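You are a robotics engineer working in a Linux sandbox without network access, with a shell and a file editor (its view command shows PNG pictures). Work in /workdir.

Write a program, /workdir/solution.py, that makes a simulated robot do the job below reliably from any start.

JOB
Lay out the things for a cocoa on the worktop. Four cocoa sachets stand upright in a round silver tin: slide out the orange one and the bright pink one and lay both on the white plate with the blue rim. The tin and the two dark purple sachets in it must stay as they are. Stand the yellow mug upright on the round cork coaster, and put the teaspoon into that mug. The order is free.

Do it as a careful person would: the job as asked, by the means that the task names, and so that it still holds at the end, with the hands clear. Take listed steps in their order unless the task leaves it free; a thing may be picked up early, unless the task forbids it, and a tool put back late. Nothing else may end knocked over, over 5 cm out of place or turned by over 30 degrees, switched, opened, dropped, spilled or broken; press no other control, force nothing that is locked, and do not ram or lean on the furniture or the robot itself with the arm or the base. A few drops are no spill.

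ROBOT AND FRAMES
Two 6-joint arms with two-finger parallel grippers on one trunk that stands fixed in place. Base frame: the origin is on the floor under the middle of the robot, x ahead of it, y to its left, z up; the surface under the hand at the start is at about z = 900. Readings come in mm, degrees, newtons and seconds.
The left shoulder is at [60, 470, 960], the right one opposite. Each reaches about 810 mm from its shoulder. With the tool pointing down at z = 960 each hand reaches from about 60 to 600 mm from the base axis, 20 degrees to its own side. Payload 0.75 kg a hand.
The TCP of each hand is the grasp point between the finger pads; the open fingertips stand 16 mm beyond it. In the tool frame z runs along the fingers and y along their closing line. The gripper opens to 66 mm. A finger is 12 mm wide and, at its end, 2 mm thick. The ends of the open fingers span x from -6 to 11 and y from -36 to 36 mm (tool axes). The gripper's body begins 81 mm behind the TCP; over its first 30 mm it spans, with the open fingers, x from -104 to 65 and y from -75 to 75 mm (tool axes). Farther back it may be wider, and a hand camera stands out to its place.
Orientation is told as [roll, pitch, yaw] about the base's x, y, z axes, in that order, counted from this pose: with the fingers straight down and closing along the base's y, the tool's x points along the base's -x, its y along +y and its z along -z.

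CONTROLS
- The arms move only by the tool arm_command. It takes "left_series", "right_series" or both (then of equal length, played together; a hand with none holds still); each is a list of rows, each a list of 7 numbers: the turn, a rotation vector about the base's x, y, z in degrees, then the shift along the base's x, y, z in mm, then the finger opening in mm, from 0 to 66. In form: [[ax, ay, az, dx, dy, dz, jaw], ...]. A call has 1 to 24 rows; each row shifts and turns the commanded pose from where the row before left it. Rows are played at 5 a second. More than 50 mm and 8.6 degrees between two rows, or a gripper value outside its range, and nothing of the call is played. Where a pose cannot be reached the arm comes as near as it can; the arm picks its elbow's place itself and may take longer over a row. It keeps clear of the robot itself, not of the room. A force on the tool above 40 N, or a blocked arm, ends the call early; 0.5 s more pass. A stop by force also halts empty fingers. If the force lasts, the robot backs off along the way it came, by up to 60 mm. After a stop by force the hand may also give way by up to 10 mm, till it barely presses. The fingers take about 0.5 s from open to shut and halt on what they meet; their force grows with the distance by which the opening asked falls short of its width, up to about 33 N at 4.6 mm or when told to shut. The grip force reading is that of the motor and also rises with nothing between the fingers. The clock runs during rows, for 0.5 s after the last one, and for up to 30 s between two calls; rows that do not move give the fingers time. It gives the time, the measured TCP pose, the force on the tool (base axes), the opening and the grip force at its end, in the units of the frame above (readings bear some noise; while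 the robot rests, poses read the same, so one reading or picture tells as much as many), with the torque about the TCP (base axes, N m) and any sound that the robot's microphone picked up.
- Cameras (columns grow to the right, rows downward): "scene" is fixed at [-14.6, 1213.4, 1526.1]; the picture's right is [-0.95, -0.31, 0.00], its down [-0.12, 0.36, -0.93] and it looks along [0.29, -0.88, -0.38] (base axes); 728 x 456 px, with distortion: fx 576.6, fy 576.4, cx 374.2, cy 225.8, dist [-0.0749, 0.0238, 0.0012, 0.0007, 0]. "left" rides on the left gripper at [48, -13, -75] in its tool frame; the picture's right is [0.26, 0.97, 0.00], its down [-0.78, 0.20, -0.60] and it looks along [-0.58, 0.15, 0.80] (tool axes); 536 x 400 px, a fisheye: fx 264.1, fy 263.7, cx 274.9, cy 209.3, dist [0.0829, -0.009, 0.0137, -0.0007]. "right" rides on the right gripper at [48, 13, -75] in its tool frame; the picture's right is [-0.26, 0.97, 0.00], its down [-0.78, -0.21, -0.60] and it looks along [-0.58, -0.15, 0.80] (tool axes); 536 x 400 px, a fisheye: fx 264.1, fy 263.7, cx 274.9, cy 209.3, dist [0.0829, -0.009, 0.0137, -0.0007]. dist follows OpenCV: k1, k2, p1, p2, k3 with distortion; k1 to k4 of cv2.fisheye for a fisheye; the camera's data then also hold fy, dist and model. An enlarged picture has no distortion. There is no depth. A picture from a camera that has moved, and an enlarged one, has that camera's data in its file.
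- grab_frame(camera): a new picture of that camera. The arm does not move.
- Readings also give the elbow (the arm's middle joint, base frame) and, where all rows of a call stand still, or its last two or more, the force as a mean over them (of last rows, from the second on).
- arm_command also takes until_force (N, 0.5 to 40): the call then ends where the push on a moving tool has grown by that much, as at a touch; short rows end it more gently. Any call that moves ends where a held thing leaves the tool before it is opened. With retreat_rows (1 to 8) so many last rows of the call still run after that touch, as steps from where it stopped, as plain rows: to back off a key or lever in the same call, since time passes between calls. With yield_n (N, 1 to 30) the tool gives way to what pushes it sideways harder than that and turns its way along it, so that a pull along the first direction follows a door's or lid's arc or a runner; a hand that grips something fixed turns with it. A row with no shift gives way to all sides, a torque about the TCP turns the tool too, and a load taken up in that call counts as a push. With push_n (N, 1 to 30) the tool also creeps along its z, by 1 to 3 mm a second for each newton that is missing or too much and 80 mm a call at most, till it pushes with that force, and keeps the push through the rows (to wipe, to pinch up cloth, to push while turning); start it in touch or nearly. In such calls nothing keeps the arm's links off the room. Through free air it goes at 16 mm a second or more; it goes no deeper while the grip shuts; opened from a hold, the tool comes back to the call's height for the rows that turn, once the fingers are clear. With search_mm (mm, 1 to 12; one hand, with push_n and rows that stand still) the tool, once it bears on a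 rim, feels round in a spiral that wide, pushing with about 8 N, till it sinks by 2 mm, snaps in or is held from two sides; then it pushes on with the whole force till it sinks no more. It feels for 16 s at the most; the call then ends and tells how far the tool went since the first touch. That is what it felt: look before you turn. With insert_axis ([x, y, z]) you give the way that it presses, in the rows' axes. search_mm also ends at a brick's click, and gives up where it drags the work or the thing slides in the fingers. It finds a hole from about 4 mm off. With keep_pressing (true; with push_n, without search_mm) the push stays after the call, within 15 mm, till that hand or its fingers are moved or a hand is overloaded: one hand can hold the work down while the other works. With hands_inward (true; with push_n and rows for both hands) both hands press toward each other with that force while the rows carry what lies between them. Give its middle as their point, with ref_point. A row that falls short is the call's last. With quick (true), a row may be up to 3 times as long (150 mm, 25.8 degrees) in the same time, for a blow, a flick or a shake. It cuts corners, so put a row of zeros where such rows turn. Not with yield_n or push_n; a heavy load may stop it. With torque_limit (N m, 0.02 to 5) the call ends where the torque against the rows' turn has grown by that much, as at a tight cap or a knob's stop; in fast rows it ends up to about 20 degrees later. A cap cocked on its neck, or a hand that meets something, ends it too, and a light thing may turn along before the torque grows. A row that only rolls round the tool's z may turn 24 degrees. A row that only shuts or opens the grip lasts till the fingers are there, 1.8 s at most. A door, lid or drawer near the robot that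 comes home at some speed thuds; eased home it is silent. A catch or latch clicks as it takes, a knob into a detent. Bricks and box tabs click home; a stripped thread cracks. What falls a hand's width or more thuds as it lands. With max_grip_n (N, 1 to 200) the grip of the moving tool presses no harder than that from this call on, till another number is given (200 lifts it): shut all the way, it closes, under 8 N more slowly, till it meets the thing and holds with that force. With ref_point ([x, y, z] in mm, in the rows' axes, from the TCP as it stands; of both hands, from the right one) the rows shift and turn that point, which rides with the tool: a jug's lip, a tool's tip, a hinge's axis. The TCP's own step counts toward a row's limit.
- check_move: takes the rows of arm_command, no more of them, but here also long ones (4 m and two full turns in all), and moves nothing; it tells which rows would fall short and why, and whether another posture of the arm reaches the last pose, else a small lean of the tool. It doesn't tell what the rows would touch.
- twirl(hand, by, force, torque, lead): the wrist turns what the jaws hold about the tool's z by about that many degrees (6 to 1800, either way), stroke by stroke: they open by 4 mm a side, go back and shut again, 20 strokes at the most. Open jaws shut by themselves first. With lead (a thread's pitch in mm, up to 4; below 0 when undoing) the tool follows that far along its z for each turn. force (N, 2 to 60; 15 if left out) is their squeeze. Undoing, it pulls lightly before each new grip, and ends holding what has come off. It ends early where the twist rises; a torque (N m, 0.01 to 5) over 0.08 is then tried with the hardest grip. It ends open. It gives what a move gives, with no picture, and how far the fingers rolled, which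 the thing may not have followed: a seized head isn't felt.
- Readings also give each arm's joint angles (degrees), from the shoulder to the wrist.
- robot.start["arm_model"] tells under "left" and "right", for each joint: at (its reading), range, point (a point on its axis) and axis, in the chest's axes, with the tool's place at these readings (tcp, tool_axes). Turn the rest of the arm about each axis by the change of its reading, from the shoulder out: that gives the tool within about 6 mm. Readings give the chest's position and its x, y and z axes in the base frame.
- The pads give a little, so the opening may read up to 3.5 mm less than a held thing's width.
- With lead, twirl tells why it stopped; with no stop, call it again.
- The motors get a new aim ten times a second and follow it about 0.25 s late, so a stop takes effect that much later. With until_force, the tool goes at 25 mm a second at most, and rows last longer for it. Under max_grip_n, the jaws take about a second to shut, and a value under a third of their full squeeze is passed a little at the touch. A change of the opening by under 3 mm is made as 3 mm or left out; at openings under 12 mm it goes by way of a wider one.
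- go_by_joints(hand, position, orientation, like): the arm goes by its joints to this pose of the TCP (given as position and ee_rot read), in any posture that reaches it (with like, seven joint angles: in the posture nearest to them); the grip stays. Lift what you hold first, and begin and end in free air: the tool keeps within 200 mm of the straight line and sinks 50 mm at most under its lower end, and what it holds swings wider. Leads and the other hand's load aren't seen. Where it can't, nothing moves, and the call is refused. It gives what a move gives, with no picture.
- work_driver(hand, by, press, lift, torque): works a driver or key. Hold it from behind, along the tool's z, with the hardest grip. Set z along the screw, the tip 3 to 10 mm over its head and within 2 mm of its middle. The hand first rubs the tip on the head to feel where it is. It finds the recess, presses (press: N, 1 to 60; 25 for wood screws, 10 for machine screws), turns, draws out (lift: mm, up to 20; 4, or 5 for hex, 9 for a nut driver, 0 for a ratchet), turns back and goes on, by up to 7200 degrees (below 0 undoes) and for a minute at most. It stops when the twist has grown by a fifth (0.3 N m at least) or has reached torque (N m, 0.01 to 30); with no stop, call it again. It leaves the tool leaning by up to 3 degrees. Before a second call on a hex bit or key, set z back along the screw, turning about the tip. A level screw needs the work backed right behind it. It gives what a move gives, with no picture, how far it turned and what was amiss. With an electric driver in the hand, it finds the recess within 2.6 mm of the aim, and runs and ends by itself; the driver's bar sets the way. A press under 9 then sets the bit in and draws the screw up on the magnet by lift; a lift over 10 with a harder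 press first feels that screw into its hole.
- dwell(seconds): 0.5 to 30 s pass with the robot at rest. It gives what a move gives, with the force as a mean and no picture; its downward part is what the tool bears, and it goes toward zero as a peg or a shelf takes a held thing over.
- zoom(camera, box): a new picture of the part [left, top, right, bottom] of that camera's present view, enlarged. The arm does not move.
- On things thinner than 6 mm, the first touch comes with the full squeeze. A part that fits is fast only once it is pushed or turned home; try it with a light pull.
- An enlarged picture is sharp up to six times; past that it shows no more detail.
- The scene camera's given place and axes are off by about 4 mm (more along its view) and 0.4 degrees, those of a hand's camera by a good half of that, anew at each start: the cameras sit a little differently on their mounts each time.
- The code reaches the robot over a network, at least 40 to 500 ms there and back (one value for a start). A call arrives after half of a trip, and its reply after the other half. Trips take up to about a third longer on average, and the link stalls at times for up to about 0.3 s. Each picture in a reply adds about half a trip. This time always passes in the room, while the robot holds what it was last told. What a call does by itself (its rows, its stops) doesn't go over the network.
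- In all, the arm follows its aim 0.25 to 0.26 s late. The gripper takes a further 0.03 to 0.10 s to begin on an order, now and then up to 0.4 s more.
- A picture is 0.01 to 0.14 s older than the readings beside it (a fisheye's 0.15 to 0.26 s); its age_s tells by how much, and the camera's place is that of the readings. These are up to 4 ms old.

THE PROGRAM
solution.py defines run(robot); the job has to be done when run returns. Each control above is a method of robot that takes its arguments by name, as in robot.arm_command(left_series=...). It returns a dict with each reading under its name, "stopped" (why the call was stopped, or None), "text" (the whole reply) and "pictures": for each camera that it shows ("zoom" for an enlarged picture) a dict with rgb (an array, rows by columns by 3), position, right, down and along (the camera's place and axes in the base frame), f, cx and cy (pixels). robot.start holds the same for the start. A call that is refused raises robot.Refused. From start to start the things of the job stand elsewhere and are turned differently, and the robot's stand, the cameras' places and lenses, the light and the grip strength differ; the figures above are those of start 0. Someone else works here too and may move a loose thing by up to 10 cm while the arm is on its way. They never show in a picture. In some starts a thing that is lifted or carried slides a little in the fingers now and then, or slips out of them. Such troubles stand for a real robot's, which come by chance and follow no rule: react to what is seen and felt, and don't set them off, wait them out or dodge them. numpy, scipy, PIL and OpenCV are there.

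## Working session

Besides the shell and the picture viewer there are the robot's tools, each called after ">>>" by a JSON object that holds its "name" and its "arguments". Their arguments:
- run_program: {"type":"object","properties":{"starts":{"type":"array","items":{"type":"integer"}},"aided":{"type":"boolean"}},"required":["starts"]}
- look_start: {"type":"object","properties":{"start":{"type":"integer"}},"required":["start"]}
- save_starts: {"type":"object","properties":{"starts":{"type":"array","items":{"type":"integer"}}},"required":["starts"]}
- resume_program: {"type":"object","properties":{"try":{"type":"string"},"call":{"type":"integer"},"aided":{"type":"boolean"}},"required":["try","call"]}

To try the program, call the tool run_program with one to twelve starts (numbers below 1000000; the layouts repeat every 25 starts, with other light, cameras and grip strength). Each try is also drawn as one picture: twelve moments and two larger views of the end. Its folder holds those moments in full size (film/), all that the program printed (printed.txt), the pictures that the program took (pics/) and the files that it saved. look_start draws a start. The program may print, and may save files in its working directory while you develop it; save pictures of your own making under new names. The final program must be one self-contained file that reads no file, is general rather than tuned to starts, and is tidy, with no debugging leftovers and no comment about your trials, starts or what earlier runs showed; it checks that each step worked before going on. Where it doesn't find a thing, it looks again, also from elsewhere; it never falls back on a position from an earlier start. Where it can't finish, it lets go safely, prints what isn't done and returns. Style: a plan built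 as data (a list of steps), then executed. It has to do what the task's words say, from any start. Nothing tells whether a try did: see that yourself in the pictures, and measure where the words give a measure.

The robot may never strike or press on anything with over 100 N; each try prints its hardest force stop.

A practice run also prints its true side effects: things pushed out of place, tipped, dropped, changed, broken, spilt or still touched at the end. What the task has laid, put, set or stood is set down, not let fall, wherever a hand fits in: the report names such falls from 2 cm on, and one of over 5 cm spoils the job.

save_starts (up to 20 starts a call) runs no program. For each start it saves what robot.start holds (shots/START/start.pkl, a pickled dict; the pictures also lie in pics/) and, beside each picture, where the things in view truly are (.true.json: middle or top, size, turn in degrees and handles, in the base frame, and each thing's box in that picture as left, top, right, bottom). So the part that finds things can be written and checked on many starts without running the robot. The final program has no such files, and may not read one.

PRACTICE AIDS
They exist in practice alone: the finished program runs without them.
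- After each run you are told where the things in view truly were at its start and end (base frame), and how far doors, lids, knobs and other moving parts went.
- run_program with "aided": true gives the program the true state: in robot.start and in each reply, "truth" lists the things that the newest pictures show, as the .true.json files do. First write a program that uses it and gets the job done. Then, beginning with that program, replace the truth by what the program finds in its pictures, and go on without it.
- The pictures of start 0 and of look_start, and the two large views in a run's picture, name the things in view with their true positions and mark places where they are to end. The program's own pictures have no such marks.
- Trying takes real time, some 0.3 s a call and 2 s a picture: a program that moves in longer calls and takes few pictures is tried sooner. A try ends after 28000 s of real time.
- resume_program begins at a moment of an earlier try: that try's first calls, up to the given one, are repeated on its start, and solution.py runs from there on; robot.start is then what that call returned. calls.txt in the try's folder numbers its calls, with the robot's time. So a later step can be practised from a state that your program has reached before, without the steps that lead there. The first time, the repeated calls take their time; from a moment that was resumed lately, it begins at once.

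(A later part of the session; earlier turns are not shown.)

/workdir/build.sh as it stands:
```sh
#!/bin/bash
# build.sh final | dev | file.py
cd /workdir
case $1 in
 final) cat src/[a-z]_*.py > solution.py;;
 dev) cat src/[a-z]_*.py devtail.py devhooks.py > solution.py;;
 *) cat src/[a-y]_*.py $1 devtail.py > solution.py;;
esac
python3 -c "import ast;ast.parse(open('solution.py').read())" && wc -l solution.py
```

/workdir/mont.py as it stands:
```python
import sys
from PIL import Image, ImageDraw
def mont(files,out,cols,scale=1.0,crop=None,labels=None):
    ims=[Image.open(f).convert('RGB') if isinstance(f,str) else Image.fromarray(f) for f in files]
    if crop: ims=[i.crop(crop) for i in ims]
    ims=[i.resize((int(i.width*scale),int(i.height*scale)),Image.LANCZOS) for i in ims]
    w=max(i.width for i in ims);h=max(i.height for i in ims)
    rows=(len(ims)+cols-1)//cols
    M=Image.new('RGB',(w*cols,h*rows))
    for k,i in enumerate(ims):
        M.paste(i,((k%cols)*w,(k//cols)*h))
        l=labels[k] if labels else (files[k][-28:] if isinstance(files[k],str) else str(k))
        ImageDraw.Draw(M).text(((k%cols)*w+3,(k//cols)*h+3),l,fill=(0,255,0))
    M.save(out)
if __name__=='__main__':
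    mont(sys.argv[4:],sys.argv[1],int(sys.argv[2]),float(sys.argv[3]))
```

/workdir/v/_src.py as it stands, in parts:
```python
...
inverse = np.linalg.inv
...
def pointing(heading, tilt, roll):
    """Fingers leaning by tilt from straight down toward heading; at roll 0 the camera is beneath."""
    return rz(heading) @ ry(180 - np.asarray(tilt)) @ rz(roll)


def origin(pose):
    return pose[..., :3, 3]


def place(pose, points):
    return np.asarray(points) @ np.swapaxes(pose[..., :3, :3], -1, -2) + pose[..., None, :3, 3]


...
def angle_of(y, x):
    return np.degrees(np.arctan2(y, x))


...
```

```bash
cd /workdir && cat src/c_find.py src/d_room.py
```

```text
# ----------------------------------------------------------------------- sachets, spoon and handle

def sachet_length(name):
    return SACHET_LENGTH[name.split()[0]]


def is_standing(sachet):
    return sachet[2, 2] > 0.7


def sachet_points(name):
    return lattice((-12, 12), (-5, 5), np.linspace(0, -sachet_length(name), 6)).reshape(-1, 3)


def sachet_edges(extent, rounding):
    """Samples on the edges of a sachet's top part: points, the way to the next, and the two faces."""
    half = np.array([SACHET_WIDTH, SACHET_THICKNESS, extent]) / 2
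    core, axes, samples = half - rounding, np.eye(3), []
    for axis, count in enumerate((6, 3, 12)):
        run = axes[axis] * 2 * core[axis] / count
        for one, other in zip(*combinations((-1, 1), (-1, 1))):
            faces = one * axes[axis - 1], other * axes[axis - 2]
            middle = core * sum(faces) - half * axes[2]
            if sum(faces)[2] >= 0 or extent > 100:
                samples += [(middle + (k - (count - 1) / 2) * run, run, *faces) for k in range(count)]
    return np.swapaxes(samples, 0, 1)


def sachet_match(name, extent, poses, sights, blur, rounding=2.0):
    """For how many mm the outline of a sachet's top part follows the edge of its colour."""
    points, run, one, other = sachet_edges(extent, rounding)
    colour, total = name.split()[0], 0
    for sight in sights:
        rays = unit(points - origin(inverse(poses) @ sight.camera)[:, None])
        across = np.cross(run, rays)
        on_outline = (rays * one).sum(-1) * (rays * other).sum(-1) < 0
        outward = unit(across) * np.sign((across * (one + other)).sum(-1))[..., None]
        (inner, _), (outer, visible) = (
            sight.sample(place(poses, points + outward * (rounding + side)), colour, "open") for side in (-blur, blur))
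        total = total + (on_outline * length(across) * visible * (inner - outer)).sum(1)
        end, visible = sight.sample(place(poses, np.linspace([-9, 0, -1], [9, 0, -1], 5)), colour, "open")
        total = total - 25 * (visible * ramp(end, 0.6, 0.2)).mean(1)
    return total / len(sights)


def fit_sachet(name, extent, pose, sights, spread, strain):
    """The pose near this one that matches the pictures best, and how well it does."""
    for blur, scale in ((2.2, 1.0), (0.9, 0.4)):
        def score(steps):
            poses = pose @ nudge(steps)
            return sachet_match(name, extent, poses, sights, blur) - strain(poses)
        pose = pose @ nudge(climb(score, scale * np.array(spread), rounds=9, count=160))
    return pose, sachet_match(name, extent, pose[None], sights, 1.8)[0]


def find_standing(name, tin, sights, taken=()):
    """The sachet of this colour among those standing in the tin, or None."""
    size, extent = sachet_length(name), 30
    x, y, heading = combinations(np.arange(-36, 37, 3), np.arange(-36, 37, 3), range(0, 180, 20))
    poses = (shift(tin[0] + x, tin[1] + y, TIN_FLOOR + size) @ rz(heading))[np.hypot(x, y) < 38]
    for other in taken:
        poses = poses[length(origin(poses) - origin(other)) > 20]

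    def strain(poses):
        foot = origin(poses @ shift(z=-size))
        lean = length(poses[:, :2, 2])
        return (((foot[:, 2] - TIN_FLOOR) / (3.0 if "purple" in name else 0.7)) ** 2 + 30 * lean
                + np.maximum(length(foot[:, :2] - tin[:2]) - 34, 0) ** 2)

    pose = poses[sachet_match(name, extent, poses, sights, 2.5).argmax()]
    pose, match = fit_sachet(name, extent, pose, sights, (2.5, 2.5, 2, 4, 4, 12), strain)
    return pose if match > 12 else None


def find_lying(name, sight, room):
    """The sachet of this colour lying on the worktop or the plate, or None."""
    plane = lattice(np.arange(room.front, room.back + 60, 2), np.arange(-450, 620, 2), [WORKTOP + 14])[:, :, 0]
    cue, visible = sight.sample(plane, name, "open")
    coloured = (cue * visible > 0.35) & room.in_view(sight, plane)
    labels, count = ndimage.label(ndimage.binary_closing(coloured, iterations=3))
    if not count:
        return None
    patch = plane[labels == np.bincount(labels.ravel())[1:].argmax() + 1]
    if len(patch) < 200:
        return None
    middle, along = patch.mean(0), np.linalg.eigh(np.cov(patch[:, :2].T))[1][:, 1]
    size = sachet_length(name)
    ends = np.array([middle + side * size / 2 * np.r_[along, 0] for side in (-1, 1)])
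    found = []
    for roll, half in ((90, SACHET_THICKNESS / 2), (0, SACHET_WIDTH / 2)):
        def strain(poses):
            spine = place(poses, np.linspace(0, -size, 8)[:, None] * [0, 0, 1])
            rest = (spine[..., 2] - room.ground(spine)).min(1) - half
            return (rest / 2.5) ** 2 + 150 * poses[:, 2, 0 if roll else 1] ** 2
        pose = (shift(middle[0], middle[1], room.ground(ends).mean() + half) @ rz(angle_of(along[1], along[0]))
                @ ry(90) @ rz(roll) @ shift(z=size / 2))
        found.append(fit_sachet(name, size, pose, [sight], (4, 4, 8, 2.5, 2.5, 3), strain))
    pose, match = max(found, key=lambda each: each[1])
    return pose if match > 70 else None


def spoon_outline():
    """Points on the outline of a spoon whose handle ends at the origin, and the outward directions."""
    x, side = combinations(np.linspace(3, 90, 26), (-1, 1))
    bowl = circle(30)[np.r_[0:14, 17:30]]
    points = np.r_[np.c_[x, side * spoon_width(x) / 2, np.full(52, 2)],
                   [[0, y, 2] for y in (-4, 0, 4)],
                   bowl * [20, 13.6, 0] + [114, 0, 7]]
    return points, unit(np.r_[np.c_[0.05 + 0 * x, side, 0 * x], [[-1, 0, 0]] * 3, bowl * [13.6, 20, 0]])


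def spoon_width(from_end):
    return 14.6 - 0.098 * from_end


def spoon_match(poses, sight, blur):
    """How much of a spoon's outline in these poses lies on steps or lines of brightness (0 to 1)."""
    points, outward = spoon_outline()
    (inner, _), (middle, _), (outer, visible) = (
        sight.sample(place(poses, points + side * outward), "shade", "open") for side in (-blur, 0, blur))
    contrast = np.abs(inner - outer) + np.abs(middle - (inner + outer) / 2)
    return (visible * contrast / (contrast + 0.12)).mean(1)


def fit_spoon(pose, sight, spread, pivot=70):
    for blur, scale in ((2.0, 1.0), (1.0, 0.4)):
        def moved(steps):
            return pose @ shift(pivot) @ nudge(steps) @ shift(-pivot)
        pose = moved(climb(lambda steps: spoon_match(moved(steps), sight, blur), scale * np.array(spread), rounds=9))
    return pose


def find_spoon(sight, room):
    """The spoon lying on the worktop and how surely it is one (0 to 1), or None."""
    cell, reach = 1.5, 54
    plane = lattice(np.arange(room.front - 20, room.back + 30, cell), np.arange(-330, 480, cell), [WORKTOP + 4])[:, :, 0]
    shade, pale, visible = sight.sample(plane, "shade", "pale", "open")
    usable = (visible > 0.9) & room.in_view(sight, plane) & (plane[..., 0] > room.front + 2)
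    along_x, along_y = np.gradient(shade)
    steepness = along_x ** 2 + along_y ** 2
    edges = [cv2.GaussianBlur(np.float32(usable * part / (steepness + 0.025 ** 2)), (0, 0), 0.9)
             for part in (along_x ** 2 - along_y ** 2, 2 * along_x * along_y)]
    calm = np.where(usable, pale * ramp(cv2.blur(steepness, (3, 3)), 0.05 ** 2, 0.02 ** 2), 0.6)
    edges, calm = np.pad(edges, ((0, 0), (reach, reach), (reach, reach))), np.pad(np.float32(calm), reach)
    points, outward = spoon_outline()
    in_bowl, on_left = points[:, 0] > 92, points[:, 1] > 0
    points = points - [SPOON_LENGTH / 2, 0, 0]

    def gather(image, offsets, weights):
        return sum(np.float32(weight / len(offsets)) * image[i:i + len(plane), j:j + plane.shape[1]]
                   for (i, j, _), weight in zip(np.rint(offsets / cell).astype(int) + reach, weights))

    best, pose = 0.0, None
    for heading in range(0, 360, 3):
        outline, around = place(rz(heading), points), place(rz(heading), (points + 9 * outward)[::3])
        doubled = np.radians(2 * (angle_of(outward[:, 1], outward[:, 0]) + heading))
        parts = [np.maximum(gather(edges[0], outline[part], np.cos(doubled[part]))
                            + gather(edges[1], outline[part], np.sin(doubled[part])), 0)
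                 for part in (in_bowl & on_left, in_bowl & ~on_left, ~in_bowl & on_left, ~in_bowl & ~on_left)]
        votes = np.sqrt(np.sqrt(np.prod(parts, 0))) * gather(calm, around, np.ones(len(around))) ** 2
        if votes.max() > best:
            best, (x, y, _) = votes.max(), plane.reshape(-1, 3)[votes.argmax()]
            pose = shift(x, y, WORKTOP) @ rz(heading) @ shift(-SPOON_LENGTH / 2)
    return (fit_spoon(pose, sight, (2, 2, 0, 0, 0, 2)), best) if best > 0.05 else None


def find_handle(mug, sights):
    """The heading of the mug's handle, or None."""
    headings = np.arange(0, 360, 3)
    loop = np.array([(46, -16), (55, -17), (64, -21), (70, -30), (72, -40), (68, -52), (58, -62)])
    total, seen = 0, 0
    for sight in sights:
        (on, visible), (left, _), (right, _) = (
            sight.sample(mug + place(rz(headings), np.insert(loop, 1, side, 1)), "yellow", "open")
            for side in (0, -11, 11))
        total, seen = total + (visible * (on - (left + right) / 2)).sum(1), seen + visible.sum(1)
    share = ndimage.gaussian_filter1d(total / (seen + 2), 1, mode="wrap")
    return float(headings[share.argmax()]) if share.max() > 0.2 else None


# ---------------------------------------------------------------------------------------- the room

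def cylinder_gap(points, middle, radius, top):
    beside, above = length(points[..., :2] - middle[:2]) - radius, points[..., 2] - top
    return np.hypot(np.maximum(beside, 0), np.maximum(above, 0)) + np.minimum(np.maximum(beside, above), 0)


def box_gap(points, pose, low, high):
    local = (points - origin(pose)) @ pose[:3, :3]
    outside = np.maximum(np.asarray(low) - local, local - np.asarray(high))
    return length(np.maximum(outside, 0)) + np.minimum(outside.max(-1), 0)


class Room:
    """What is known of the things on the worktop, and how much room they leave to the hands."""

    CELL = 8.0
    GRID = lattice(np.arange(330, 620, CELL), np.arange(-440, 640, CELL), np.arange(WORKTOP + 16, WORKTOP + 230, CELL))

    def __init__(self, arms):
        self.arms, self.atlas = arms, Atlas(arms)
        self.sights, self.untouched = [], 0
        self.marks = {}         # the newest landmark of each round thing
        self.handle = None      # heading of the mug's handle
        self.sachets = {}       # poses of their top ends, z along them and x across their width
        self.spoon = None       # pose of the handle's end, x toward the bowl
        self.clutter = np.full(self.GRID.shape[:3], 200.0)

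    def at(self, kind):
        if kind not in self.marks:
            raise Trouble(f"the {kind} was not found")
        return self.marks[kind].place.copy()

    def take_in(self, sight):
        """Learn what a picture tells of the round things and of the arm that took it."""
        rings = {kind: found for kind, ring in RINGS.items() if (found := find_ring(sight, ring))}
        coaster = rings["coaster"][0] if "coaster" in rings else self.at("coaster") if "coaster" in self.marks else None
        if "mug" in rings and coaster is not None and length((rings["mug"][0] - coaster)[:2]) < 55:
            rings["mug"][0][2] += COASTER_HEIGHT
        sight.seen = self.atlas.take_in(sight, find_front_edge(sight), rings)
        self.marks.update(sight.seen)
        self.sights.append(sight)
        for each in self.sights:
            each.camera = each.arm.camera_at(each.joints)
        if "mug" in sight.seen:
            self.handle = find_handle(self.at("mug"), self.showing("mug"))

    def showing(self, kind):
        """The last pictures of a round thing in its present place."""
        return [sight for sight in self.sights[self.untouched:] if sight.seen.get(kind) is self.marks[kind]][-3:]

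    def touched(self):
        """Note that the pictures so far may no longer show things as they are."""
        self.untouched = len(self.sights)

    def map_clutter(self):
        """Distances to the dark appliances: to the cells that every picture shows as dark."""
        dark, clear = np.zeros((2,) + self.GRID.shape[:3])
        for sight in self.sights:
            sight.cues.setdefault("dim", np.float32(cv2.erode(sight.hsv[2], np.ones((3, 3))) < 0.42))
            dim, visible = sight.sample(self.GRID, "dim", "open")
            dark, clear = dark + (visible > 0.9) * (dim > 0.5), clear + (visible > 0.9) * (dim <= 0.5)
        solid = (dark >= 3) & (clear <= dark // 5)
        solid &= (self.GRID[..., 2] < TIN_TOP + 40) | (self.GRID[..., 0] > self.back)
        if "tin" in self.marks:
            solid &= cylinder_gap(self.GRID, self.at("tin"), TIN_RADIUS + 15, np.inf) > 0
        if solid.any():
            self.clutter = ndimage.distance_transform_edt(~solid, self.CELL) - self.CELL / 2

    @property
    def front(self):
        return self.atlas.front.place[0]

    @property
    def back(self):
        return self.front + FREE_DEPTH

    def in_view(self, sight, points):
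        """Whether the camera looks down on these points, with neither the tin nor the mug before them."""
        line = origin(sight.camera) - points
        free = unit(line)[..., 2] > 0.55
        for kind, radius, above in (("tin", TIN_RADIUS + 4, 32), ("mug", MUG_RADIUS + 4, 2)):
            if kind in self.marks:
                offset, run = (self.at(kind) - points)[..., :2], line[..., :2]
                share = np.clip((offset * run).sum(-1) / (length(run) ** 2 + 1e-9),
                                0, (self.at(kind)[2] + above - points[..., 2]) / line[..., 2])
                free &= length(offset - share[..., None] * run) > radius
        return free

    def ground(self, points):
        """Height of the worktop, or of the plate, under these points."""
        if "plate" not in self.marks:
            return np.full(points.shape[:-1], WORKTOP)
        return WORKTOP + np.interp(length(points[..., :2] - self.at("plate")[:2]), *PLATE_PROFILE)

    def gap(self, points, ignore=()):
        """Distance from these points to the nearest thing that stands on the worktop."""
        cell = np.moveaxis((points - self.GRID[0, 0, 0]) / self.CELL, -1, 0)
        beyond = length(points - np.clip(points, self.GRID[0, 0, 0], self.GRID[-1, -1, -1]))
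        gaps = [np.hypot(beyond, ndimage.map_coordinates(self.clutter, cell, order=1, mode="nearest"))]
        if "back" not in ignore:
            gaps.append(self.back - points[..., 0])
        if "tin" in self.marks and "tin" not in ignore:
            gaps.append(cylinder_gap(points, self.at("tin"), TIN_RADIUS, TIN_TOP + 32 * ("tops" not in ignore)))
        half = np.array([SACHET_WIDTH, SACHET_THICKNESS]) / 2
        gaps += [box_gap(points, pose, np.r_[-half, -sachet_length(name)], np.r_[half, 0])
                 for name, pose in self.sachets.items()
                 if name not in ignore and ("tops" in ignore or not is_standing(pose))]
        if "mug" in self.marks and "mug" not in ignore:
            gaps.append(cylinder_gap(points, self.at("mug"), MUG_RADIUS, self.at("mug")[2] + 1))
        if "mug" in self.marks and self.handle is not None and "handle" not in ignore:
            gaps.append(box_gap(points, shift(*self.at("mug")) @ rz(self.handle), (30, -8, -70), (MUG_HANDLE, 8, -10)))
        return np.min(gaps, 0)

    def robot_gap(self, arm, points):
        """Distance from these points to the trunk, the shoulders and the other arm."""
        other = next(each for each in self.arms if each is not arm)
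        elbow, wrist, tool = map(origin, other.links(other.joints))
        balls = [(middle, 110) for middle in np.linspace(tool, wrist, 5)[1:4]]
        balls += [(middle, 50) for middle in np.linspace(wrist, elbow, 5)]
        return np.min([length(points - middle) - radius for middle, radius in balls]
                      + [cylinder_gap(points, np.zeros(3), 90, np.inf)]
                      + [cylinder_gap(points, origin(each.shoulder), 70, 1020) for each in self.arms], 0)

    def clearance(self, arm, joints, jaw, ignore=(), fine=False):
        """The room left round the arm in these postures. If fine, the fingers may come close to things."""
        tool = arm.tool_at(joints)
        fingers = finger_points(jaw).reshape(-1, 3)
        shape = np.concatenate([fingers, HAND_BODY] + ([] if fine else [arm.load]))
        is_finger = np.arange(len(shape)) < len(fingers)
        points = place(tool, shape)
        floor = np.where(fine & is_finger & (shape[:, 2] > -5), np.inf, points[..., 2] - self.ground(points))
        room = np.minimum(self.gap(points, ignore), floor) * np.where(fine & is_finger, 4, 1)
        elbow, wrist = map(origin, arm.links(joints)[:2])
        forearm = np.moveaxis(np.linspace(wrist, elbow, 4), 0, -2)
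        return np.min([room.min(-1), self.robot_gap(arm, points[..., ::3, :]).min(-1),
                       np.minimum(self.gap(forearm), forearm[..., 2] - WORKTOP).min(-1) - 45], 0)

    def rate(self, arm, poses, jaw, ignore=(), fine=True, least=8.0):
        """The cost of each row of poses (way, stage, 4, 4): infinite if out of reach or cramped."""
        joints = arm.joints_for(poses)
        spare = arm.spare(joints).min(-1)
        cost = np.where(spare > 0, (np.maximum(14 - spare, 0) / 8) ** 2, np.inf)
        reachable = np.flatnonzero(spare > 0)
        for part in np.split(reachable, range(400, len(reachable), 400)) if len(reachable) else ():
            room = self.clearance(arm, joints[part], jaw, ignore, fine).min(-1)
            cost[part] += np.where(room > least, (np.maximum(least + 22 - room, 0) / 11) ** 2, np.inf)
        return cost

    def route(self, arm, goal):
        """Postures that lead the arm to the goal, clear of everything, by as short a way as can be."""
        def detours(joints):
            pose = arm.tool_at(joints)
            homeward = unit((origin(arm.shoulder) - origin(pose)) * [1, 1, 0])
            back, up = combinations((0, 60, 130), (0, 50, 110, 190))
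            postures = arm.joints_for(shift(*(back[:, None] * homeward + up[:, None] * [0, 0, 1]).T) @ pose)[1:]
            return np.concatenate([[joints], postures[arm.spare(postures) > -5]])

        def leg(start, end, count):
            start, end = np.broadcast_arrays(start, end)
            room = self.clearance(arm, np.linspace(start, end, count), max(arm.jaw, arm.opening)).min(0)
            return room, length((end - start) * [1, 1, 1, 0.5, 0.5, 0.3])

        first, last = detours(arm.joints), detours(goal)
        (out, out_way), (into, into_way) = leg(arm.joints, first, 8), leg(last, goal, 8)
        middle, middle_way = leg(first[:, None], last, 18)
        rooms, enough = (out[:, None], middle, into), (min(out[0], 30), 35, min(into[0], 30))
        lack = sum(np.maximum(wanted - room, 0) for room, wanted in zip(rooms, enough))
        i, j = np.unravel_index((out_way[:, None] + middle_way + into_way + 6 * lack).argmin(), middle.shape)
        if min(out[i], middle[i, j], into[j]) < min(out[0] - 2, into[0] - 2, 10):
            raise Trouble(f"no free way for the {arm.name} arm")
        return first[i], last[j], goal
```

```bash
cd /workdir && cat src/e_job.py src/z_run.py; cat devtail.py dv.py tplan.py
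```

```text
# ---------------------------------------------------------------------------------------- planning

# A way to take hold: the tool's pose in the thing's frame, the opening before and the width to be
# felt after closing, and the things that the hand may come close to.
Grasp = namedtuple("Grasp", "arm local jaw width ignore")


def cheapest(cost, what):
    if not np.isfinite(np.min(cost, initial=np.inf)):
        raise Trouble(f"no way to {what}")
    return np.argmin(cost)


def tip_at(inset):
    """From a point between the pads, this far from the fingers' ends, to the tool."""
    return shift(-FINGERTIP[0], 0, inset - FINGERTIP[2])


def raised(pose, height):
    return shift(z=height) @ pose


def ready(pose, share=1.0):
    """Where the hand stops to look before it goes in, and where it draws back to."""
    return raised(pose, 30 * share) @ shift(z=-50 * share)


def approach_cost(room, arm, poses, jaw, ignore):
    stages = np.stack([ready(poses, share) for share in (0.6, 0.3, 0.12, 0)], 1)
    cost = room.rate(arm, stages, jaw, ignore)
    usable = np.isfinite(cost)
    cost[usable] += room.rate(arm, ready(poses[usable])[:, None], OPEN, fine=False, least=5) / 4
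    return cost


def effort(arm, poses):
    return np.nan_to_num(length(arm.joints_for(poses) - arm.joints)) / 150


def grasp_standing(room, arm, name):
    """Pinch the top of a sachet in the tin, slanting, so that the hand can later lay it flat."""
    sachet = room.sachets[name]
    quarter, skew, tilt, roll, inset, depth = combinations(
        range(4), (-20, 0, 20), range(35, 66, 5), (0, 180), (3, 5, 8), (9, 12))
    local = shift(z=-depth) @ pointing(90 * quarter + skew, tilt, roll) @ tip_at(inset)
    poses, ignore = sachet @ local, ("tops", name)
    width = np.where(quarter % 2, SACHET_WIDTH, SACHET_THICKNESS)
    jaw = width + 10 + np.abs(skew) / 4
    cost = (((tilt - 53) / 9) ** 2 + (roll == 0) * 2 + np.abs(skew) / 4 + (8 - inset) / 3 + (12 - depth) / 4
            + room.rate(arm, raised(poses, TIN_TOP - TIN_FLOOR + 18)[:, None], OPEN, fine=False))
    for opening in np.unique(jaw):
        part = (jaw == opening) & np.isfinite(cost)
        cost[part] += approach_cost(room, arm, poses[part], opening, ignore)
    best = cheapest(cost, f"take the {name} sachet from the tin")
    return Grasp(arm, local[best], jaw[best], width[best], ignore)


def grasp_lying(room, name):
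    """Pinch a lying sachet from above, near its middle."""
    sachet, size = room.sachets[name], sachet_length(name)
    flat = abs(sachet[2, 1]) > abs(sachet[2, 0])
    along, tilt, roll = combinations((0, -20, 20, -45, 45), range(-45, 46, 15), (0, 180))
    spots = origin(sachet @ shift(z=along - size / 2))
    poses = shift(*spots.T) @ pointing(angle_of(sachet[1, 2], sachet[0, 2]), tilt, roll) @ tip_at(0)
    lowest = place(poses, finger_points(0).reshape(-1, 3))[..., 2].min(1)
    poses = raised(poses, np.maximum(spots[:, 2] - (4 if flat else 9), room.ground(spots) - 2) - lowest)
    width = SACHET_WIDTH if flat else SACHET_THICKNESS
    cost = np.array([approach_cost(room, arm, poses, width + 14, (name,)) + (along / 20) ** 2 + (tilt / 30) ** 2
                     + effort(arm, poses) + 20 * (arm.name == "right") for arm in room.arms])
    hand, best = np.unravel_index(cheapest(cost, f"pick the {name} sachet up"), cost.shape)
    return Grasp(room.arms[hand], inverse(sachet) @ poses[best], width + 14, width, (name,))


def sachet_laying(room, grasp, name, held):
    """The tool's pose that lays a held sachet beside the plate's middle, clear of the other one."""
    plate, size = room.at("plate"), sachet_length(name)
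    other = next((pose for key, pose in room.sachets.items() if key != name and not is_standing(pose)), None)
    parallel = 0 if other is None else angle_of(other[1, 2], other[0, 2])
    heading, aside, edge, pitch = combinations(
        parallel + np.arange(0, 360, 15), (-34, -20, 20, 34), (0, 180, *range(45, 136, 15), *range(-135, -44, 15)),
        (0, 5, 10))
    sachets = (shift(plate[0], plate[1]) @ rz(heading) @ shift(y=aside) @ ry(90 - pitch) @ rz(90 + edge)
               @ shift(z=size / 2))
    points = place(sachets, sachet_points(name))
    drop = (room.ground(points) - points[..., 2]).max(1)
    sachets, points = raised(sachets, drop), points + drop[:, None, None] * [0, 0, 1]
    poses = sachets @ inverse(held)
    cost = (np.abs(aside) - 20) / 7 + (pitch / 4) ** 2 + 8 * np.sin(np.radians(edge)) ** 8
    cost += np.where(room.gap(points, (name,)).min(1) > 6, effort(grasp.arm, poses), np.inf)
    usable = np.isfinite(cost) & (poses[:, 2, 2] < -0.3)
    cost[~usable] = np.inf
    cost[usable] += approach_cost(room, grasp.arm, poses[usable], grasp.jaw, (name,))
    return poses[cheapest(cost, f"lay the {name} sachet on the plate")]


MUG_POINTS = np.concatenate([MUG_RADIUS * circle(12) - [0, 0, down] for down in (0, 40, 80)]
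                            + [[[MUG_HANDLE, y, -down] for y in (-7, 7) for down in (25, 55)]])
MUG_LIFT = 22.0


def mug_frame(room):
    """The middle of the mug's rim, with x toward the handle."""
    if room.handle is None:
        raise Trouble("the mug's handle was not seen")
    return shift(*room.at("mug")) @ rz(room.handle)


def mug_way(room, twist, bow):
    """The mug's poses on its low way to the coaster: turning by twist, and bowing toward the robot."""
    start = mug_frame(room)
    end = np.r_[room.at("coaster")[:2], WORKTOP + COASTER_HEIGHT + RINGS["mug"].height]
    share = np.linspace(0, 1, 7)
    middles = origin(start) + share[:, None] * (end - origin(start))
    x = middles[:, 0] - np.multiply.outer(bow, np.sin(np.pi * share))
    way = shift(x, middles[:, 1], np.maximum(middles[:, 2], end[2] - COASTER_HEIGHT + MUG_LIFT))
    way = way @ rz(room.handle + np.multiply.outer(twist, share))
    return np.concatenate([way, (shift(*end) @ rz(room.handle + np.asarray(twist)))[..., None, :, :]], -3)


def mug_carrying(room):
    """A grasp on the mug's wall, one finger inside, and a twist and bow for the way that go with it."""
    twists, bows = combinations(range(-120, 121, 20), (0, 45))
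    ways = mug_way(room, twists, bows)
    gaps = room.gap(place(ways, MUG_POINTS), ("mug", "handle", "back"))[:, 1:].min((1, 2))
    way_cost = np.where(gaps > -4, (np.maximum(28 - gaps, 0) / 7) ** 2 + (twists / 70) ** 2 + bows / 30, np.inf)
    around, tilt, roll = combinations(range(60, 301, 15), range(-40, 41, 10), (0, 180))
    local = (rz(around) @ shift(MUG_RADIUS - MUG_WALL, 0, -13) @ pointing(90, tilt, roll) @ tip_at(10))
    jaw, ignore, options = 30, ("mug",), []
    for arm in room.arms:
        poses = mug_frame(room) @ local
        cost = (tilt / 22) ** 2 + np.abs(np.sin(np.radians(around))) + effort(arm, poses)
        cost += approach_cost(room, arm, poses, jaw, ignore)
        for k in np.argsort(cost)[:60]:
            if np.isfinite(cost[k]):
                stages = ways[:, ::2] @ local[k], ways[:, -1:] @ local[k], ready(ways[:, -1:] @ local[k])
                total = cost[k] + way_cost + room.rate(arm, np.concatenate(stages, 1), jaw, ("mug", "handle"))
                options.append((total.min(), Grasp(arm, local[k], jaw, MUG_WALL, ignore),
                                twists[total.argmin()], bows[total.argmin()]))
    return options[cheapest([option[0] for option in options], "carry the mug")][1:]


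SPOON_POINTS = np.array([(x, y, 4) for x in np.linspace(0, SPOON_LENGTH, 7) for y in (-8, 8)])


def spoon_insertions(room, arm, held):
    """Poses of the tool that hang a held spoon into the mug, bowl first, and their costs."""
    heading, lean, drop = combinations(range(0, 360, 15), (-16, -8, 0, 8, 16), (4, 12))
    spoons = (shift(*room.at("mug")) @ rz(heading) @ shift(z=-30) @ ry(90 + lean)
              @ shift(-SPOON_LENGTH + 53 - drop, 0, -3))
    poses = spoons @ inverse(held)
    stages = np.stack([poses, raised(poses, 50), raised(poses, 108), ready(poses)], 1)
    return poses, room.rate(arm, stages, 24) + (lean / 10) ** 2 + (drop - 4) / 3


def spoon_pinches(from_end, tilt, roll):
    """Poses of the tool in the spoon's frame with the fingers' lowest corners on the worktop."""
    local = pointing(0, tilt, roll)
    tips = place(local, finger_points(0, (0,)).reshape(-1, 3))
    weight = np.exp(-(tips[..., 2] - tips[..., 2].min(1, keepdims=True)))
    return shift(from_end - (tips[..., 0] * weight).sum(1) / weight.sum(1), 0, -tips[..., 2].min(1)) @ local


def grasp_spoon(room, spoon):
    """A pinch on the spoon's handle from which it can be hung into the mug, and its cost."""
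    from_end, tilt, roll = combinations((10, 18, 26, 36), range(0, 56, 8), (0, 180))
    local, jaw, options = spoon_pinches(from_end, tilt, roll), 26, []
    for arm in room.arms:
        cost = ((from_end - 24) / 12) ** 2 + ((tilt - 24) / 16) ** 2 + (roll == 0) * 1.5
        cost += approach_cost(room, arm, spoon @ local, jaw, ())
        for k in np.argsort(cost)[:24]:
            if cost[k] < min((option[0] for option in options), default=np.inf):
                total = cost[k] + spoon_insertions(room, arm, inverse(local[k]))[1].min()
                options.append((total, Grasp(arm, local[k], jaw, spoon_width(from_end[k]), ())))
    return min(options, key=lambda option: option[0], default=(np.inf, None))


# ----------------------------------------------------------------------------------------- the job

# Where each hand looks from at first, and where it waits: x, y, z, heading, tilt, roll.
SURVEY = {
    "right": [(330, -215, 1135, 45, 15, 0), (380, -100, 1140, 68, 43, 180), (410, -290, 1140, 50, 43, 180)],
    "left": [(330, 300, 1125, -40, 10, 30), (350, 320, 1140, -60, 43, 170), (390, 140, 1150, -66, 43, 180)],
}
WAITING = {"right": (310, -400, 1150, 40, 35, 150), "left": (310, 420, 1150, -40, 35, -150)}


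class Job:
    def __init__(self, robot):
        self.robot = robot
        self.left, self.right = Arm(robot, "left"), Arm(robot, "right")
        self.room = Room((self.left, self.right))
        self.working = None

    # -- moving and looking

    def travel(self, arm, pose, jaw=None):
        """Bring a hand to a pose by a free way, after the other one has stood aside."""
        if self.working not in (None, arm):
            other, self.working = self.working, None
            if abs(other.pose[1, 3]) < 280:
                self.go_to_station(other, WAITING[other.name])
        self.working = arm
        if not arm.aim_known:
            arm.renew_aim()
        if arm.swing(*self.room.route(arm, arm.joints_for(pose)), jaw=jaw, rest=2):
            raise Trouble(f"the {arm.name} arm was stopped on its way")

    def go_to_station(self, arm, station):
        self.travel(arm, shift(*station[:3]) @ pointing(*station[3:]))

    def glide(self, arm, *poses, **options):
        if arm.glide(*poses, **options):
            raise Trouble(f"the {arm.name} hand was stopped")

    def look(self, arm):
        sight = Sight(arm, self.robot.grab_frame(camera=arm.name)["pictures"][arm.name])
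        self.room.take_in(sight)
        return sight

    def look_at(self, arm, target, distance=200, slant=0):
        """Take a picture of this point, from above as far as the arm can."""
        slants, bearing, spin, distances = combinations(
            (0, 12, 24, 36), range(0, 360, 45), range(0, 360, 15), (distance, distance + 45))
        camera = shift(*target) @ pointing(bearing, slants, spin) @ shift(z=-distances) @ rx(-19)
        poses = camera @ inverse(arm.mount)
        cost = self.room.rate(arm, poses[:, None], OPEN, fine=False, least=18) + 1.5 * effort(arm, poses)
        cost += ((slants - slant) / 22) ** 2 + (distances - distance) / 60
        cost += 3 * ramp(self.room.gap(np.linspace(target, origin(camera), 8)[2:], ("back",)).min(0), 25, 0)
        self.travel(arm, poses[cheapest(cost, "look at the worktop")], jaw=None if len(arm.load) else OPEN)
        return self.look(arm)

    def nearer_arm(self, point):
        return self.left if point[1] > -10 else self.right

    def search(self, find, what, places):
        """Look at these places and then all over the worktop, till find gives something."""
        x = (self.room.front + self.room.back) / 2
        for k, point in enumerate([*places, *lattice((x - 50, x + 50), (150, 350, -50, -250), [WORKTOP]).reshape(-1, 3)]):
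            try:
                found = find(self.look_at(self.nearer_arm(point), point, 260 if k else 200))
            except Trouble:
                continue
            if found is not None:
                return found
        raise Trouble(f"the {what} was not found")

    def find_round(self, kind):
        places = [self.room.at(kind)] * 2 if kind in self.room.marks else []
        self.search(lambda sight: sight.seen.get(kind), kind, places)

    def survey(self):
        for arm in self.room.arms:
            sight = Sight(arm, self.robot.start["pictures"][arm.name])
            find_mount(arm, [sight])
            sight.camera = arm.camera_at(sight.joints)
            self.room.take_in(sight)
        self.go_to_station(self.left, SURVEY["left"][0])
        for arm in (self.right, self.left):
            for station in SURVEY[arm.name]:
                self.go_to_station(arm, station)
                self.look(arm)
            find_mount(arm, [sight for sight in self.room.sights if sight.arm is arm])
        self.room.map_clutter()
        for kind in RINGS:
            if kind not in self.room.marks:
                self.find_round(kind)

    # -- taking hold and letting go

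    def go_in(self, grasp, pose):
        arm = grasp.arm
        arm.grip(grasp.jaw)
        self.glide(arm, ready(pose, 0.3), step=14)
        arm.settle(ready(pose, 0.3), 2.0)
        self.room.touched()

    def close(self, grasp, force, points):
        grasp.arm.grip(0, max_grip_n=force)
        grasp.arm.load = place(inverse(grasp.local), points)
        self.check_hold(grasp)

    def check_hold(self, grasp):
        if not max(0.35 * grasp.width, grasp.width - 7) < grasp.arm.opening < grasp.width + 5:
            raise Trouble(f"the {grasp.arm.name} hand holds nothing of the right width")

    def let_go(self, arm, jaw, away):
        arm.grip(jaw)
        arm.load = np.zeros((0, 3))
        self.room.touched()
        self.glide(arm, *away, step=14, learn=False)

    def recover(self):
        for arm in self.room.arms:
            if arm.jaw < OPEN:
                self.let_go(arm, min(arm.opening + 14, OPEN), [raised(arm.pose, 50)])

    # -- sachets

    def see_tin_contents(self):
        room, standing = self.room, {}
        sights = room.showing("tin")
        for name in ("pink", "orange", "purple", "purple too") if sights else ():
            pose = find_standing(name, room.at("tin"), sights, [standing[key] for key in standing if key == "purple"])
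            if pose is not None:
                standing[name] = pose
        room.sachets = {name: pose for name, pose in room.sachets.items() if not is_standing(pose)} | standing

    def take_standing(self, name):
        room, arm = self.room, self.left
        for _ in range(3):
            expected, grasp = room.sachets[name], grasp_standing(room, arm, name)
            self.travel(arm, ready(expected @ grasp.local), jaw=OPEN)
            self.look(arm)
            self.see_tin_contents()
            if name not in room.sachets:
                raise Trouble(f"the {name} sachet is not in the tin")
            grasp = grasp_standing(room, arm, name)
            pose = room.sachets[name] @ grasp.local
            rotation, offset = difference(arm.pose, ready(pose))
            if length(rotation) < 25 and length(offset) < 25:
                break
        else:
            raise Trouble(f"the {name} sachet does not stay put")
        self.go_in(grasp, pose)
        self.glide(arm, pose, step=6)
        arm.settle(pose)
        grasp = grasp._replace(local=inverse(room.sachets[name]) @ arm.pose)
        self.close(grasp, 12, sachet_points(name))
        del room.sachets[name]
        start = arm.pose
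        self.glide(arm, raised(start, 30), step=8)
        self.glide(arm, raised(start, TIN_TOP - TIN_FLOOR + 18), step=12)
        return grasp

    def lay_sachet(self, name):
        room = self.room
        if not room.showing("tin"):
            self.find_round("tin")
        self.see_tin_contents()
        if name not in room.sachets:
            raise Trouble(f"the {name} sachet was not found")
        grasp = self.take_standing(name)
        arm = grasp.arm
        self.check_hold(grasp)
        self.look(arm)
        pose = sachet_laying(room, grasp, name, inverse(grasp.local))
        self.travel(arm, raised(pose, 45))
        self.look(arm)
        self.check_hold(grasp)
        self.glide(arm, raised(pose, 12), step=12)
        arm.settle(raised(pose, 12), 2.0)
        self.glide(arm, pose, step=6, learn=False)
        self.let_go(arm, grasp.jaw, [ready(pose, 0.4), ready(pose)])

    def sachet_on_plate(self, name):
        room = self.room
        pose = find_lying(name, self.look_at(self.left, room.at("plate"), 250), room)
        if pose is None:
            return False
        room.sachets[name] = pose
        return length(place(pose, sachet_points(name))[:, :2] - room.at("plate")[:2]).max() < PLATE_PROFILE[0][-1]

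    # -- mug

    def stand_mug(self):
        room = self.room
        self.find_round("mug")
        for _ in range(3):
            expected, (grasp, twist, bow) = room.at("mug"), mug_carrying(room)
            arm = grasp.arm
            self.travel(arm, ready(mug_frame(room) @ grasp.local), jaw=OPEN)
            if "mug" not in self.look(arm).seen:
                self.find_round("mug")
            elif length(room.at("mug") - expected) < 8:
                break
        else:
            raise Trouble("the mug does not stay put")
        pose = mug_frame(room) @ grasp.local
        self.go_in(grasp, pose)
        self.glide(arm, pose, step=8)
        arm.settle(pose, 2.0)
        way = mug_way(room, twist, bow) @ grasp.local
        self.close(grasp, 200, MUG_POINTS)
        self.glide(arm, way[0], step=8)
        arm.settle(way[0], 3.0)
        self.look(arm)
        self.check_hold(grasp)
        self.glide(arm, *way[1:-1], step=20)
        arm.settle(way[-2], 2.0)
        self.look(arm)
        self.glide(arm, raised(way[-1], -3), step=5, learn=False)
        self.let_go(arm, grasp.jaw, [ready(way[-1], 0.5), ready(way[-1])])

    def mug_on_coaster(self):
        room = self.room
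        sight = self.look_at(self.right, room.at("coaster") + [0, 0, 60], 220, slant=24)
        return "mug" in sight.seen and length((room.at("mug") - room.at("coaster"))[:2]) < 10

    # -- spoon

    def see_spoon(self, sight, sure=0.28):
        found = find_spoon(sight, self.room)
        return found[0] if found is not None and found[1] > sure else None

    def put_spoon(self):
        room = self.room
        guesses = [found for sight in room.sights[2:8] if (found := find_spoon(sight, room))]
        guesses.sort(key=lambda found: -found[1])
        room.spoon = guesses[0][0]
        for _ in range(3):
            expected = room.spoon
            cost, grasp = grasp_spoon(room, expected)
            cheapest(cost, "pick the spoon up")
            arm = grasp.arm
            self.travel(arm, ready(expected @ grasp.local), jaw=OPEN)
            sight = self.look(arm)
            room.spoon = fit_spoon(expected, sight, (3, 3, 0, 0, 0, 2))
            if spoon_match(room.spoon[None], sight, 1.5)[0] > 0.4:
                break
            room.spoon = self.search(self.see_spoon, "spoon", [origin(expected @ shift(SPOON_LENGTH / 2))])
        pose = room.spoon @ grasp.local
        self.go_in(grasp, pose)
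        self.glide(arm, raised(pose, 5), step=6)
        arm.settle(raised(pose, 5))
        self.glide(arm, raised(pose, -4), step=3, learn=False)
        self.close(grasp, 200, SPOON_POINTS)
        self.glide(arm, raised(pose, 15), raised(pose, 50), step=10)
        self.look(arm)
        self.check_hold(grasp)
        poses, cost = spoon_insertions(room, arm, inverse(grasp.local))
        pose = poses[cheapest(cost + effort(arm, poses), "put the spoon into the mug")]
        self.travel(arm, raised(pose, 108))
        arm.settle(raised(pose, 108), 2.0)
        self.look(arm)
        self.check_hold(grasp)
        self.glide(arm, raised(pose, 20), step=14)
        self.glide(arm, pose, step=6, learn=False)
        self.let_go(arm, 30, [ready(pose, 0.5), ready(pose)])

    def spoon_in_mug(self):
        self.look_at(self.right, self.room.at("mug"), 200)
        return True


Step = namedtuple("Step", "goal do done arguments")
PLAN = [
    Step("the pink sachet on the plate", Job.lay_sachet, Job.sachet_on_plate, ("pink",)),
    Step("the orange sachet on the plate", Job.lay_sachet, Job.sachet_on_plate, ("orange",)),
    Step("the mug on the coaster", Job.stand_mug, Job.mug_on_coaster, ()),
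    Step("the spoon in the mug", Job.put_spoon, Job.spoon_in_mug, ()),
]


def run(robot):
    job = Job(robot)
    job.survey()
    for step in PLAN:
        try:
            step.do(job, *step.arguments)
            print(step.goal, step.done(job, *step.arguments))
        except Trouble as trouble:
            print(step.goal, trouble)
            job.recover()
    job.go_to_station(job.working, WAITING[job.working.name])


# ======================================================================= development wrapper
import pickle as _pickle, time as _time, traceback as _tb
np.set_printoptions(precision=1, suppress=True, linewidth=200)
class _Logged:
    def __init__(s, robot):
        s._r = robot; s.start = robot.start; s.Refused = robot.Refused; s.log = [('start', {}, robot.start)]; s.truth = {}; s.note(robot.start); s.t = 0
    def note(s, r):
        if 'time' in r: s.t = r['time']
        seen = {}
        for t in r.get('truth') or []: seen.setdefault(t['name'], []).append(t)
        s.truth.update(seen)
    def __getattr__(s, name):
        def call(**kw):
            try: r = getattr(s._r, name)(**kw)
            except s.Refused as e:
                print('  REFUSED', name, e); s.log.append((name, kw, {'refused': str(e)})); raise
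            s.log.append((name, kw, r)); s.note(r)
            ex = [l for l in r['text'].split('\n') if l and not l.startswith(('left_', 'right_', 'chest', 'time', 'taken')) and 'allow a turn' not in l]
            if r['stopped'] or ex: print('  #%d t=%.0f %s: %s %s' % (len(s.log) - 1, s.t, name, r['stopped'], str(ex)[:300]))
            return r
        return call
_run = run
def run(robot):
    global ROB
    ROB = _Logged(robot); t = _time.time()
    try: _run(ROB)
    except Exception: print(_tb.format_exc())
    finally:
        print('real %.0f s, cpu %.0f s, robot %.0f s, %d calls' % (_time.time() - t, _time.process_time(), ROB.t, len(ROB.log)))
        if getattr(robot, 'offline', False) is not True: _pickle.dump(ROB.log, open('log.pkl', 'wb'))
"offline helpers"
import glob,pickle,json,time,sys,os
import numpy as np
np.set_printoptions(precision=1,suppress=True,linewidth=200)
from mont import mont
SRC=''.join(open(f).read() for f in sorted(glob.glob('/workdir/src/[a-y]_*.py')))
exec(compile(SRC,'/workdir/v/_src.py','exec'));open('/workdir/v/_src.py','w').write(SRC)
class Stub:
    class Refused(Exception): pass
    def __init__(s,start): s.start=start
def start_of(s): return pickle.load(open(f'/workdir/shots/{s%25}/start.pkl','rb'))
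def layout(s):
    th={}
    for c in ['scene','left','right']:
        for t in json.load(open(f'/workdir/shots/{s%25}/pics/000_{c}.true.json'))['things']:
            if t['centre'] not in [u['centre'] for u in th.get(t['name'],[])]: th.setdefault(t['name'],[]).append(t)
    return th
def mugmid(t): return np.array(t['centre'][:2])-19*np.array([np.cos(np.radians(t['yaw'])),np.sin(np.radians(t['yaw']))])
def ringtruth(th):
    T={}
    for k,n in dict(coaster='cork coaster',plate='side plate',tin='sachet tin',mug='mug').items():
        if n in th: T[k]=mugmid(th[n][0]) if k=='mug' else np.array(th[n][0]['centre'][:2])
    return T
def dots(sight,P,im=None,col=(0,255,0),r=1,k=1):
    im=cv2.resize(sight.lens['rgb'],None,fx=k,fy=k,interpolation=cv2.INTER_CUBIC) if im is None else im
    for u in sight.pixels(sight.local(np.asarray(P).reshape(-1,3))): cv2.circle(im,(int(round((u[0]+.5)*k-.5)),int(round((u[1]+.5)*k-.5))),r,col,-1)
    return im
def load(run,upto=None,mugz=None):
    "rebuild the job's state from a log; returns job and [(call, sight, truth)]"
    log=pickle.load(open(f'/workdir/runs/{run}/log.pkl','rb'));r=Stub(log[0][2]);job=Job(r);out=[]
    H={k:WORKTOP+g.height for k,g in RINGS.items()}
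    for n,a in job.arms.items():
        S=Sight(a,r.start['pictures'][n]);find_mount(a,[S]);S.camera=a.camera_at(S.joints);job.room.take_in(S)
    for i,(name,kw,rep) in enumerate(log[1:upto],1):
        if 'refused' in rep: continue
        if name=='grab_frame':
            if kw['camera']=='scene': continue
            a=job.arms[kw['camera']];S=Sight(a,rep['pictures'][a.name]);job.room.take_in(S);out.append((i,S,rep.get('truth')))
            mine=[s for s in job.room.sights if s.arm is a]
            if len(mine)==4: find_mount(a,mine)
        elif 'left_position' in rep:
            for a in job.arms.values(): a.read(rep)
    return job,out
def load_pics(run):
    from PIL import Image
    s=int(run.split('start')[1]);r=Stub(start_of(s));job=Job(r);out=[];H={k:WORKTOP+g.height for k,g in RINGS.items()}
    for f in sorted(glob.glob(f'/workdir/runs/{run}/pics/*_left.json')+glob.glob(f'/workdir/runs/{run}/pics/*_right.json')):
        P=json.load(open(f));P['rgb']=np.array(Image.open(f[:-4]+'png').convert('RGB'));h='left' if 'left.' in f else 'right';a=job.arms[h]
        C=np.eye(4);C[:3,:3]=Rotation.from_matrix(np.transpose([P['right'],P['down'],P['along']])).as_matrix();C[:3,3]=P['position']
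        a.joints=a.solve(C@inverse(Arm(r,h).mount));S=Sight(a,P);mine=[x for x in job.room.sights if x.arm is a]+[S]
        if len(mine) in (1,4): find_mount(a,mine);S.camera=a.camera_at(S.joints)
        job.room.take_in(S)
        if len(mine)>1: out.append((int(os.path.basename(f)[:3]),S,None))
    return job,out
def crop(S,X,r,size=300,im=None):
    u=S.pixels(S.local(np.array(X,float)));w=r*264/length(X-origin(S.camera));im=S.lens['rgb'] if im is None else im
    M=np.array([[size/2/w,0,size/2-u[0]*size/2/w],[0,size/2/w,size/2-u[1]*size/2/w]])
    return cv2.warpAffine(im,M,(size,size),flags=cv2.INTER_CUBIC)
from dv import *
def world(s,rng=None):
    th=layout(s);T=ringtruth(th);job=Job(Stub(start_of(s)));room=job.room;room.atlas.front.place[0]=262
    for k,g in RINGS.items(): room.marks[k]=Landmark(k,np.r_[T[k],900+g.height].astype(float))
    y0=T['tin'][1];G=room.GRID;x,y,z=np.moveaxis(G,-1,0)
    solid=((x>440)&(abs(y-y0-200)<15)&(z>930)&(z<1040))|(np.hypot(x-655,y-y0-200)<125)|((x>540)&(abs(y-y0+160)<85)&(z<1090))|((x>520)&(abs(y-y0+160)<15)&(abs(z-1063)<10))|((x>516)&(y>y0+430))
    room.clutter=ndimage.distance_transform_edt(~solid,8)-4
    room.handle=th['mug'][0]['yaw'];t=th['teaspoon'][0];room.spoon=shift(*t['centre'][:2],900)@rz(t['yaw'])@shift(-67)
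    for n,a,L in (('pink',113,141),('orange',203,135),('purple',293,141),('purple too',23,135)): room.sachets[n]=shift(*T['tin'],904+L)@rz(a)@shift(23)@rz(90)
    for a in room.arms: w=WAITING[a.name];a.joints=a.solve(shift(*w[:3])@pointing(*w[3:]))
    return job,room
def desc(p):
    z=p[:3,2];az=angle_of(z[1],z[0]);t=np.degrees(np.arccos(np.clip(-z[2],-1,1)));M=inverse(pointing(az,t,0))@p
    return '%s h%.0f t%.0f r%.0f'%(origin(p).round().astype(int),az,t,angle_of(M[1,0],M[0,0]))
if __name__=='__main__':
  for s in map(int,sys.argv[2:]) if sys.argv[2:] else range(25):
    job,room=world(s);L=job.left;t0=time.time();o=[]
    try:
      if 's' in sys.argv[1]:
        for n in ('pink','orange'):
            g=grasp_standing(room,L,n);p=room.sachets[n]@g.local;del room.sachets[n];q=L.joints;L.joints=L.joints_for(raised(p,129));lay=sachet_laying(room,g,n,inverse(g.local));room.sachets[n]=S=lay@inverse(g.local)
            L.load=place(inverse(g.local),sachet_points(n));L.jaw=L.opening=g.width;room.route(L,L.joints_for(raised(lay,45)));L.load=L.load[:0];L.joints=q
            o+=[desc(p),'w%d'%g.width,'->',desc(lay),'edge%.0f pitch%.0f |'%(np.degrees(np.arcsin(abs(S[2,0]))),np.degrees(np.arcsin(S[2,2])))]
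      if 'm' in sys.argv[1]:
        g,tw,bow=mug_carrying(room);o+=[g.arm.name,desc(mug_frame(room)@g.local),'tw%d bow%d'%(tw,bow)]
        room.marks['mug']=Landmark('mug',np.r_[room.at('coaster')[:2],992.]);room.handle+=tw
        for n in ('pink','orange'): room.sachets.pop(n,0)
        c,g=grasp_spoon(room,room.spoon);o+=['| spoon %.1f'%c]
        if np.isfinite(c):
            P,cc=spoon_insertions(room,g.arm,inverse(g.local));o+=[g.arm.name,desc(room.spoon@g.local),'->',desc(P[cc.argmin()])]
    except Trouble as e: o.append(str(e))
    print(s,*o,'%.1fs'%(time.time()-t0))
```

```bash
cd /workdir && cat > devhooks.py <<'EOF'


def _desc(p):
    z=p[:3,2];az=angle_of(z[1],z[0]);t=np.degrees(np.arccos(np.clip(-z[2],-1,1)));M=inverse(pointing(az,t,0))@p
    return '%s h%.0f t%.0f r%.0f'%(origin(p).round(1),az,t,angle_of(M[1,0],M[0,0]))
_F=open('dev.txt','w')
def dbg(*a): print('#%d t=%.0f'%(len(ROB.log)-1,ROB.t),*a,file=_F,flush=True)
def _hook(cls,name,after):
    f=getattr(cls,name)
    def g(self,*a,**k):
        try: r=f(self,*a,**k)
        except Trouble as e: dbg(name,'TROUBLE',e);raise
        after(self,r,*a,**k);return r
    setattr(cls,name,g)
_hook(Arm,'glide',lambda s,r,*g,**k: dbg(' glide',s.name,_desc(g[-1]),'err',origin(s.pose)-origin(g[-1]),'F',s.force,'open',s.opening,'STOP' if r else ''))
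_hook(Arm,'grip',lambda s,r,j,**k: dbg(' grip',s.name,j,k,'->',s.opening,ROB.log[-1][2][s.name+'_gripper_force'],_desc(s.pose)))
_hook(Job,'travel',lambda s,r,a,p,**k: dbg('travel',a.name,_desc(p),'err',origin(a.pose)-origin(p),'open',a.opening))
_hook(Job,'look',lambda s,r,a: dbg('look',a.name,{k:v.place.round(1).tolist() for k,v in r.seen.items()},s.room.handle))
EOF
./build.sh dev; sed -n 1,60p fake.py | head -50; ls runs
```

```text
1446 solution.py
"kinematic stand-in: no pictures worth anything, but exercises the code"
import sys,pickle,numpy as np
exec(open('solution.py').read())
class Fake:
    offline=True
    class Refused(Exception): pass
    def __init__(s,n):
        s.start=pickle.load(open(f'shots/{n}/start.pkl','rb'));s.r=dict(s.start);s.a={h:Arm(s,h) for h in('left','right')};s.p={h:a.links(a.joints)[2] for h,a in s.a.items()};s.t=0
        import json;s.start['truth']=sum((json.load(open(f'shots/{n}/pics/000_{c}.true.json'))['things'] for c in ('scene','left','right')),[])
    def rep(s):
        r=dict(s.r,stopped=None,text='',time=s.t);r.pop('pictures')
        for h,p in s.p.items():
            r[h+'_position']=origin(p);r[h+'_ee_rot']=Rotation.from_matrix((p@ry(180))[:3,:3]).as_euler('xyz',degrees=True);r[h+'_joint angles']=np.insert(s.a[h].solve(p),2,0)
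        return r
    def go_by_joints(s,hand,position,orientation,like=None): s.p[hand]=nudge(np.r_[position,orientation])@ry(180);return s.rep()
    def arm_command(s,**k):
        for h in s.p:
            for row in k.get(h+'_series',[]):
                assert length(row[:3])<8.6 and length(row[3:6])<50
                p=s.p[h].copy();p[:3,:3]=Rotation.from_rotvec(row[:3],degrees=True).as_matrix()@p[:3,:3];p[:3,3]+=row[3:6];s.p[h]=p;s.t+=.2;s.r[h+'_opening']=row[6]
        s.t+=.5;return s.rep()
    def grab_frame(s,camera):
        p=dict(s.start['pictures'][camera]);p['rgb']=p['rgb']*0+200;return dict(pictures={camera:p},text='',stopped=None)
if __name__=='__main__': run(Fake(int(sys.argv[1])))
003_start2
004_start3
005_start4
006_start11
006_start13
006_start14
006_start22
006_start6
006_start9
```

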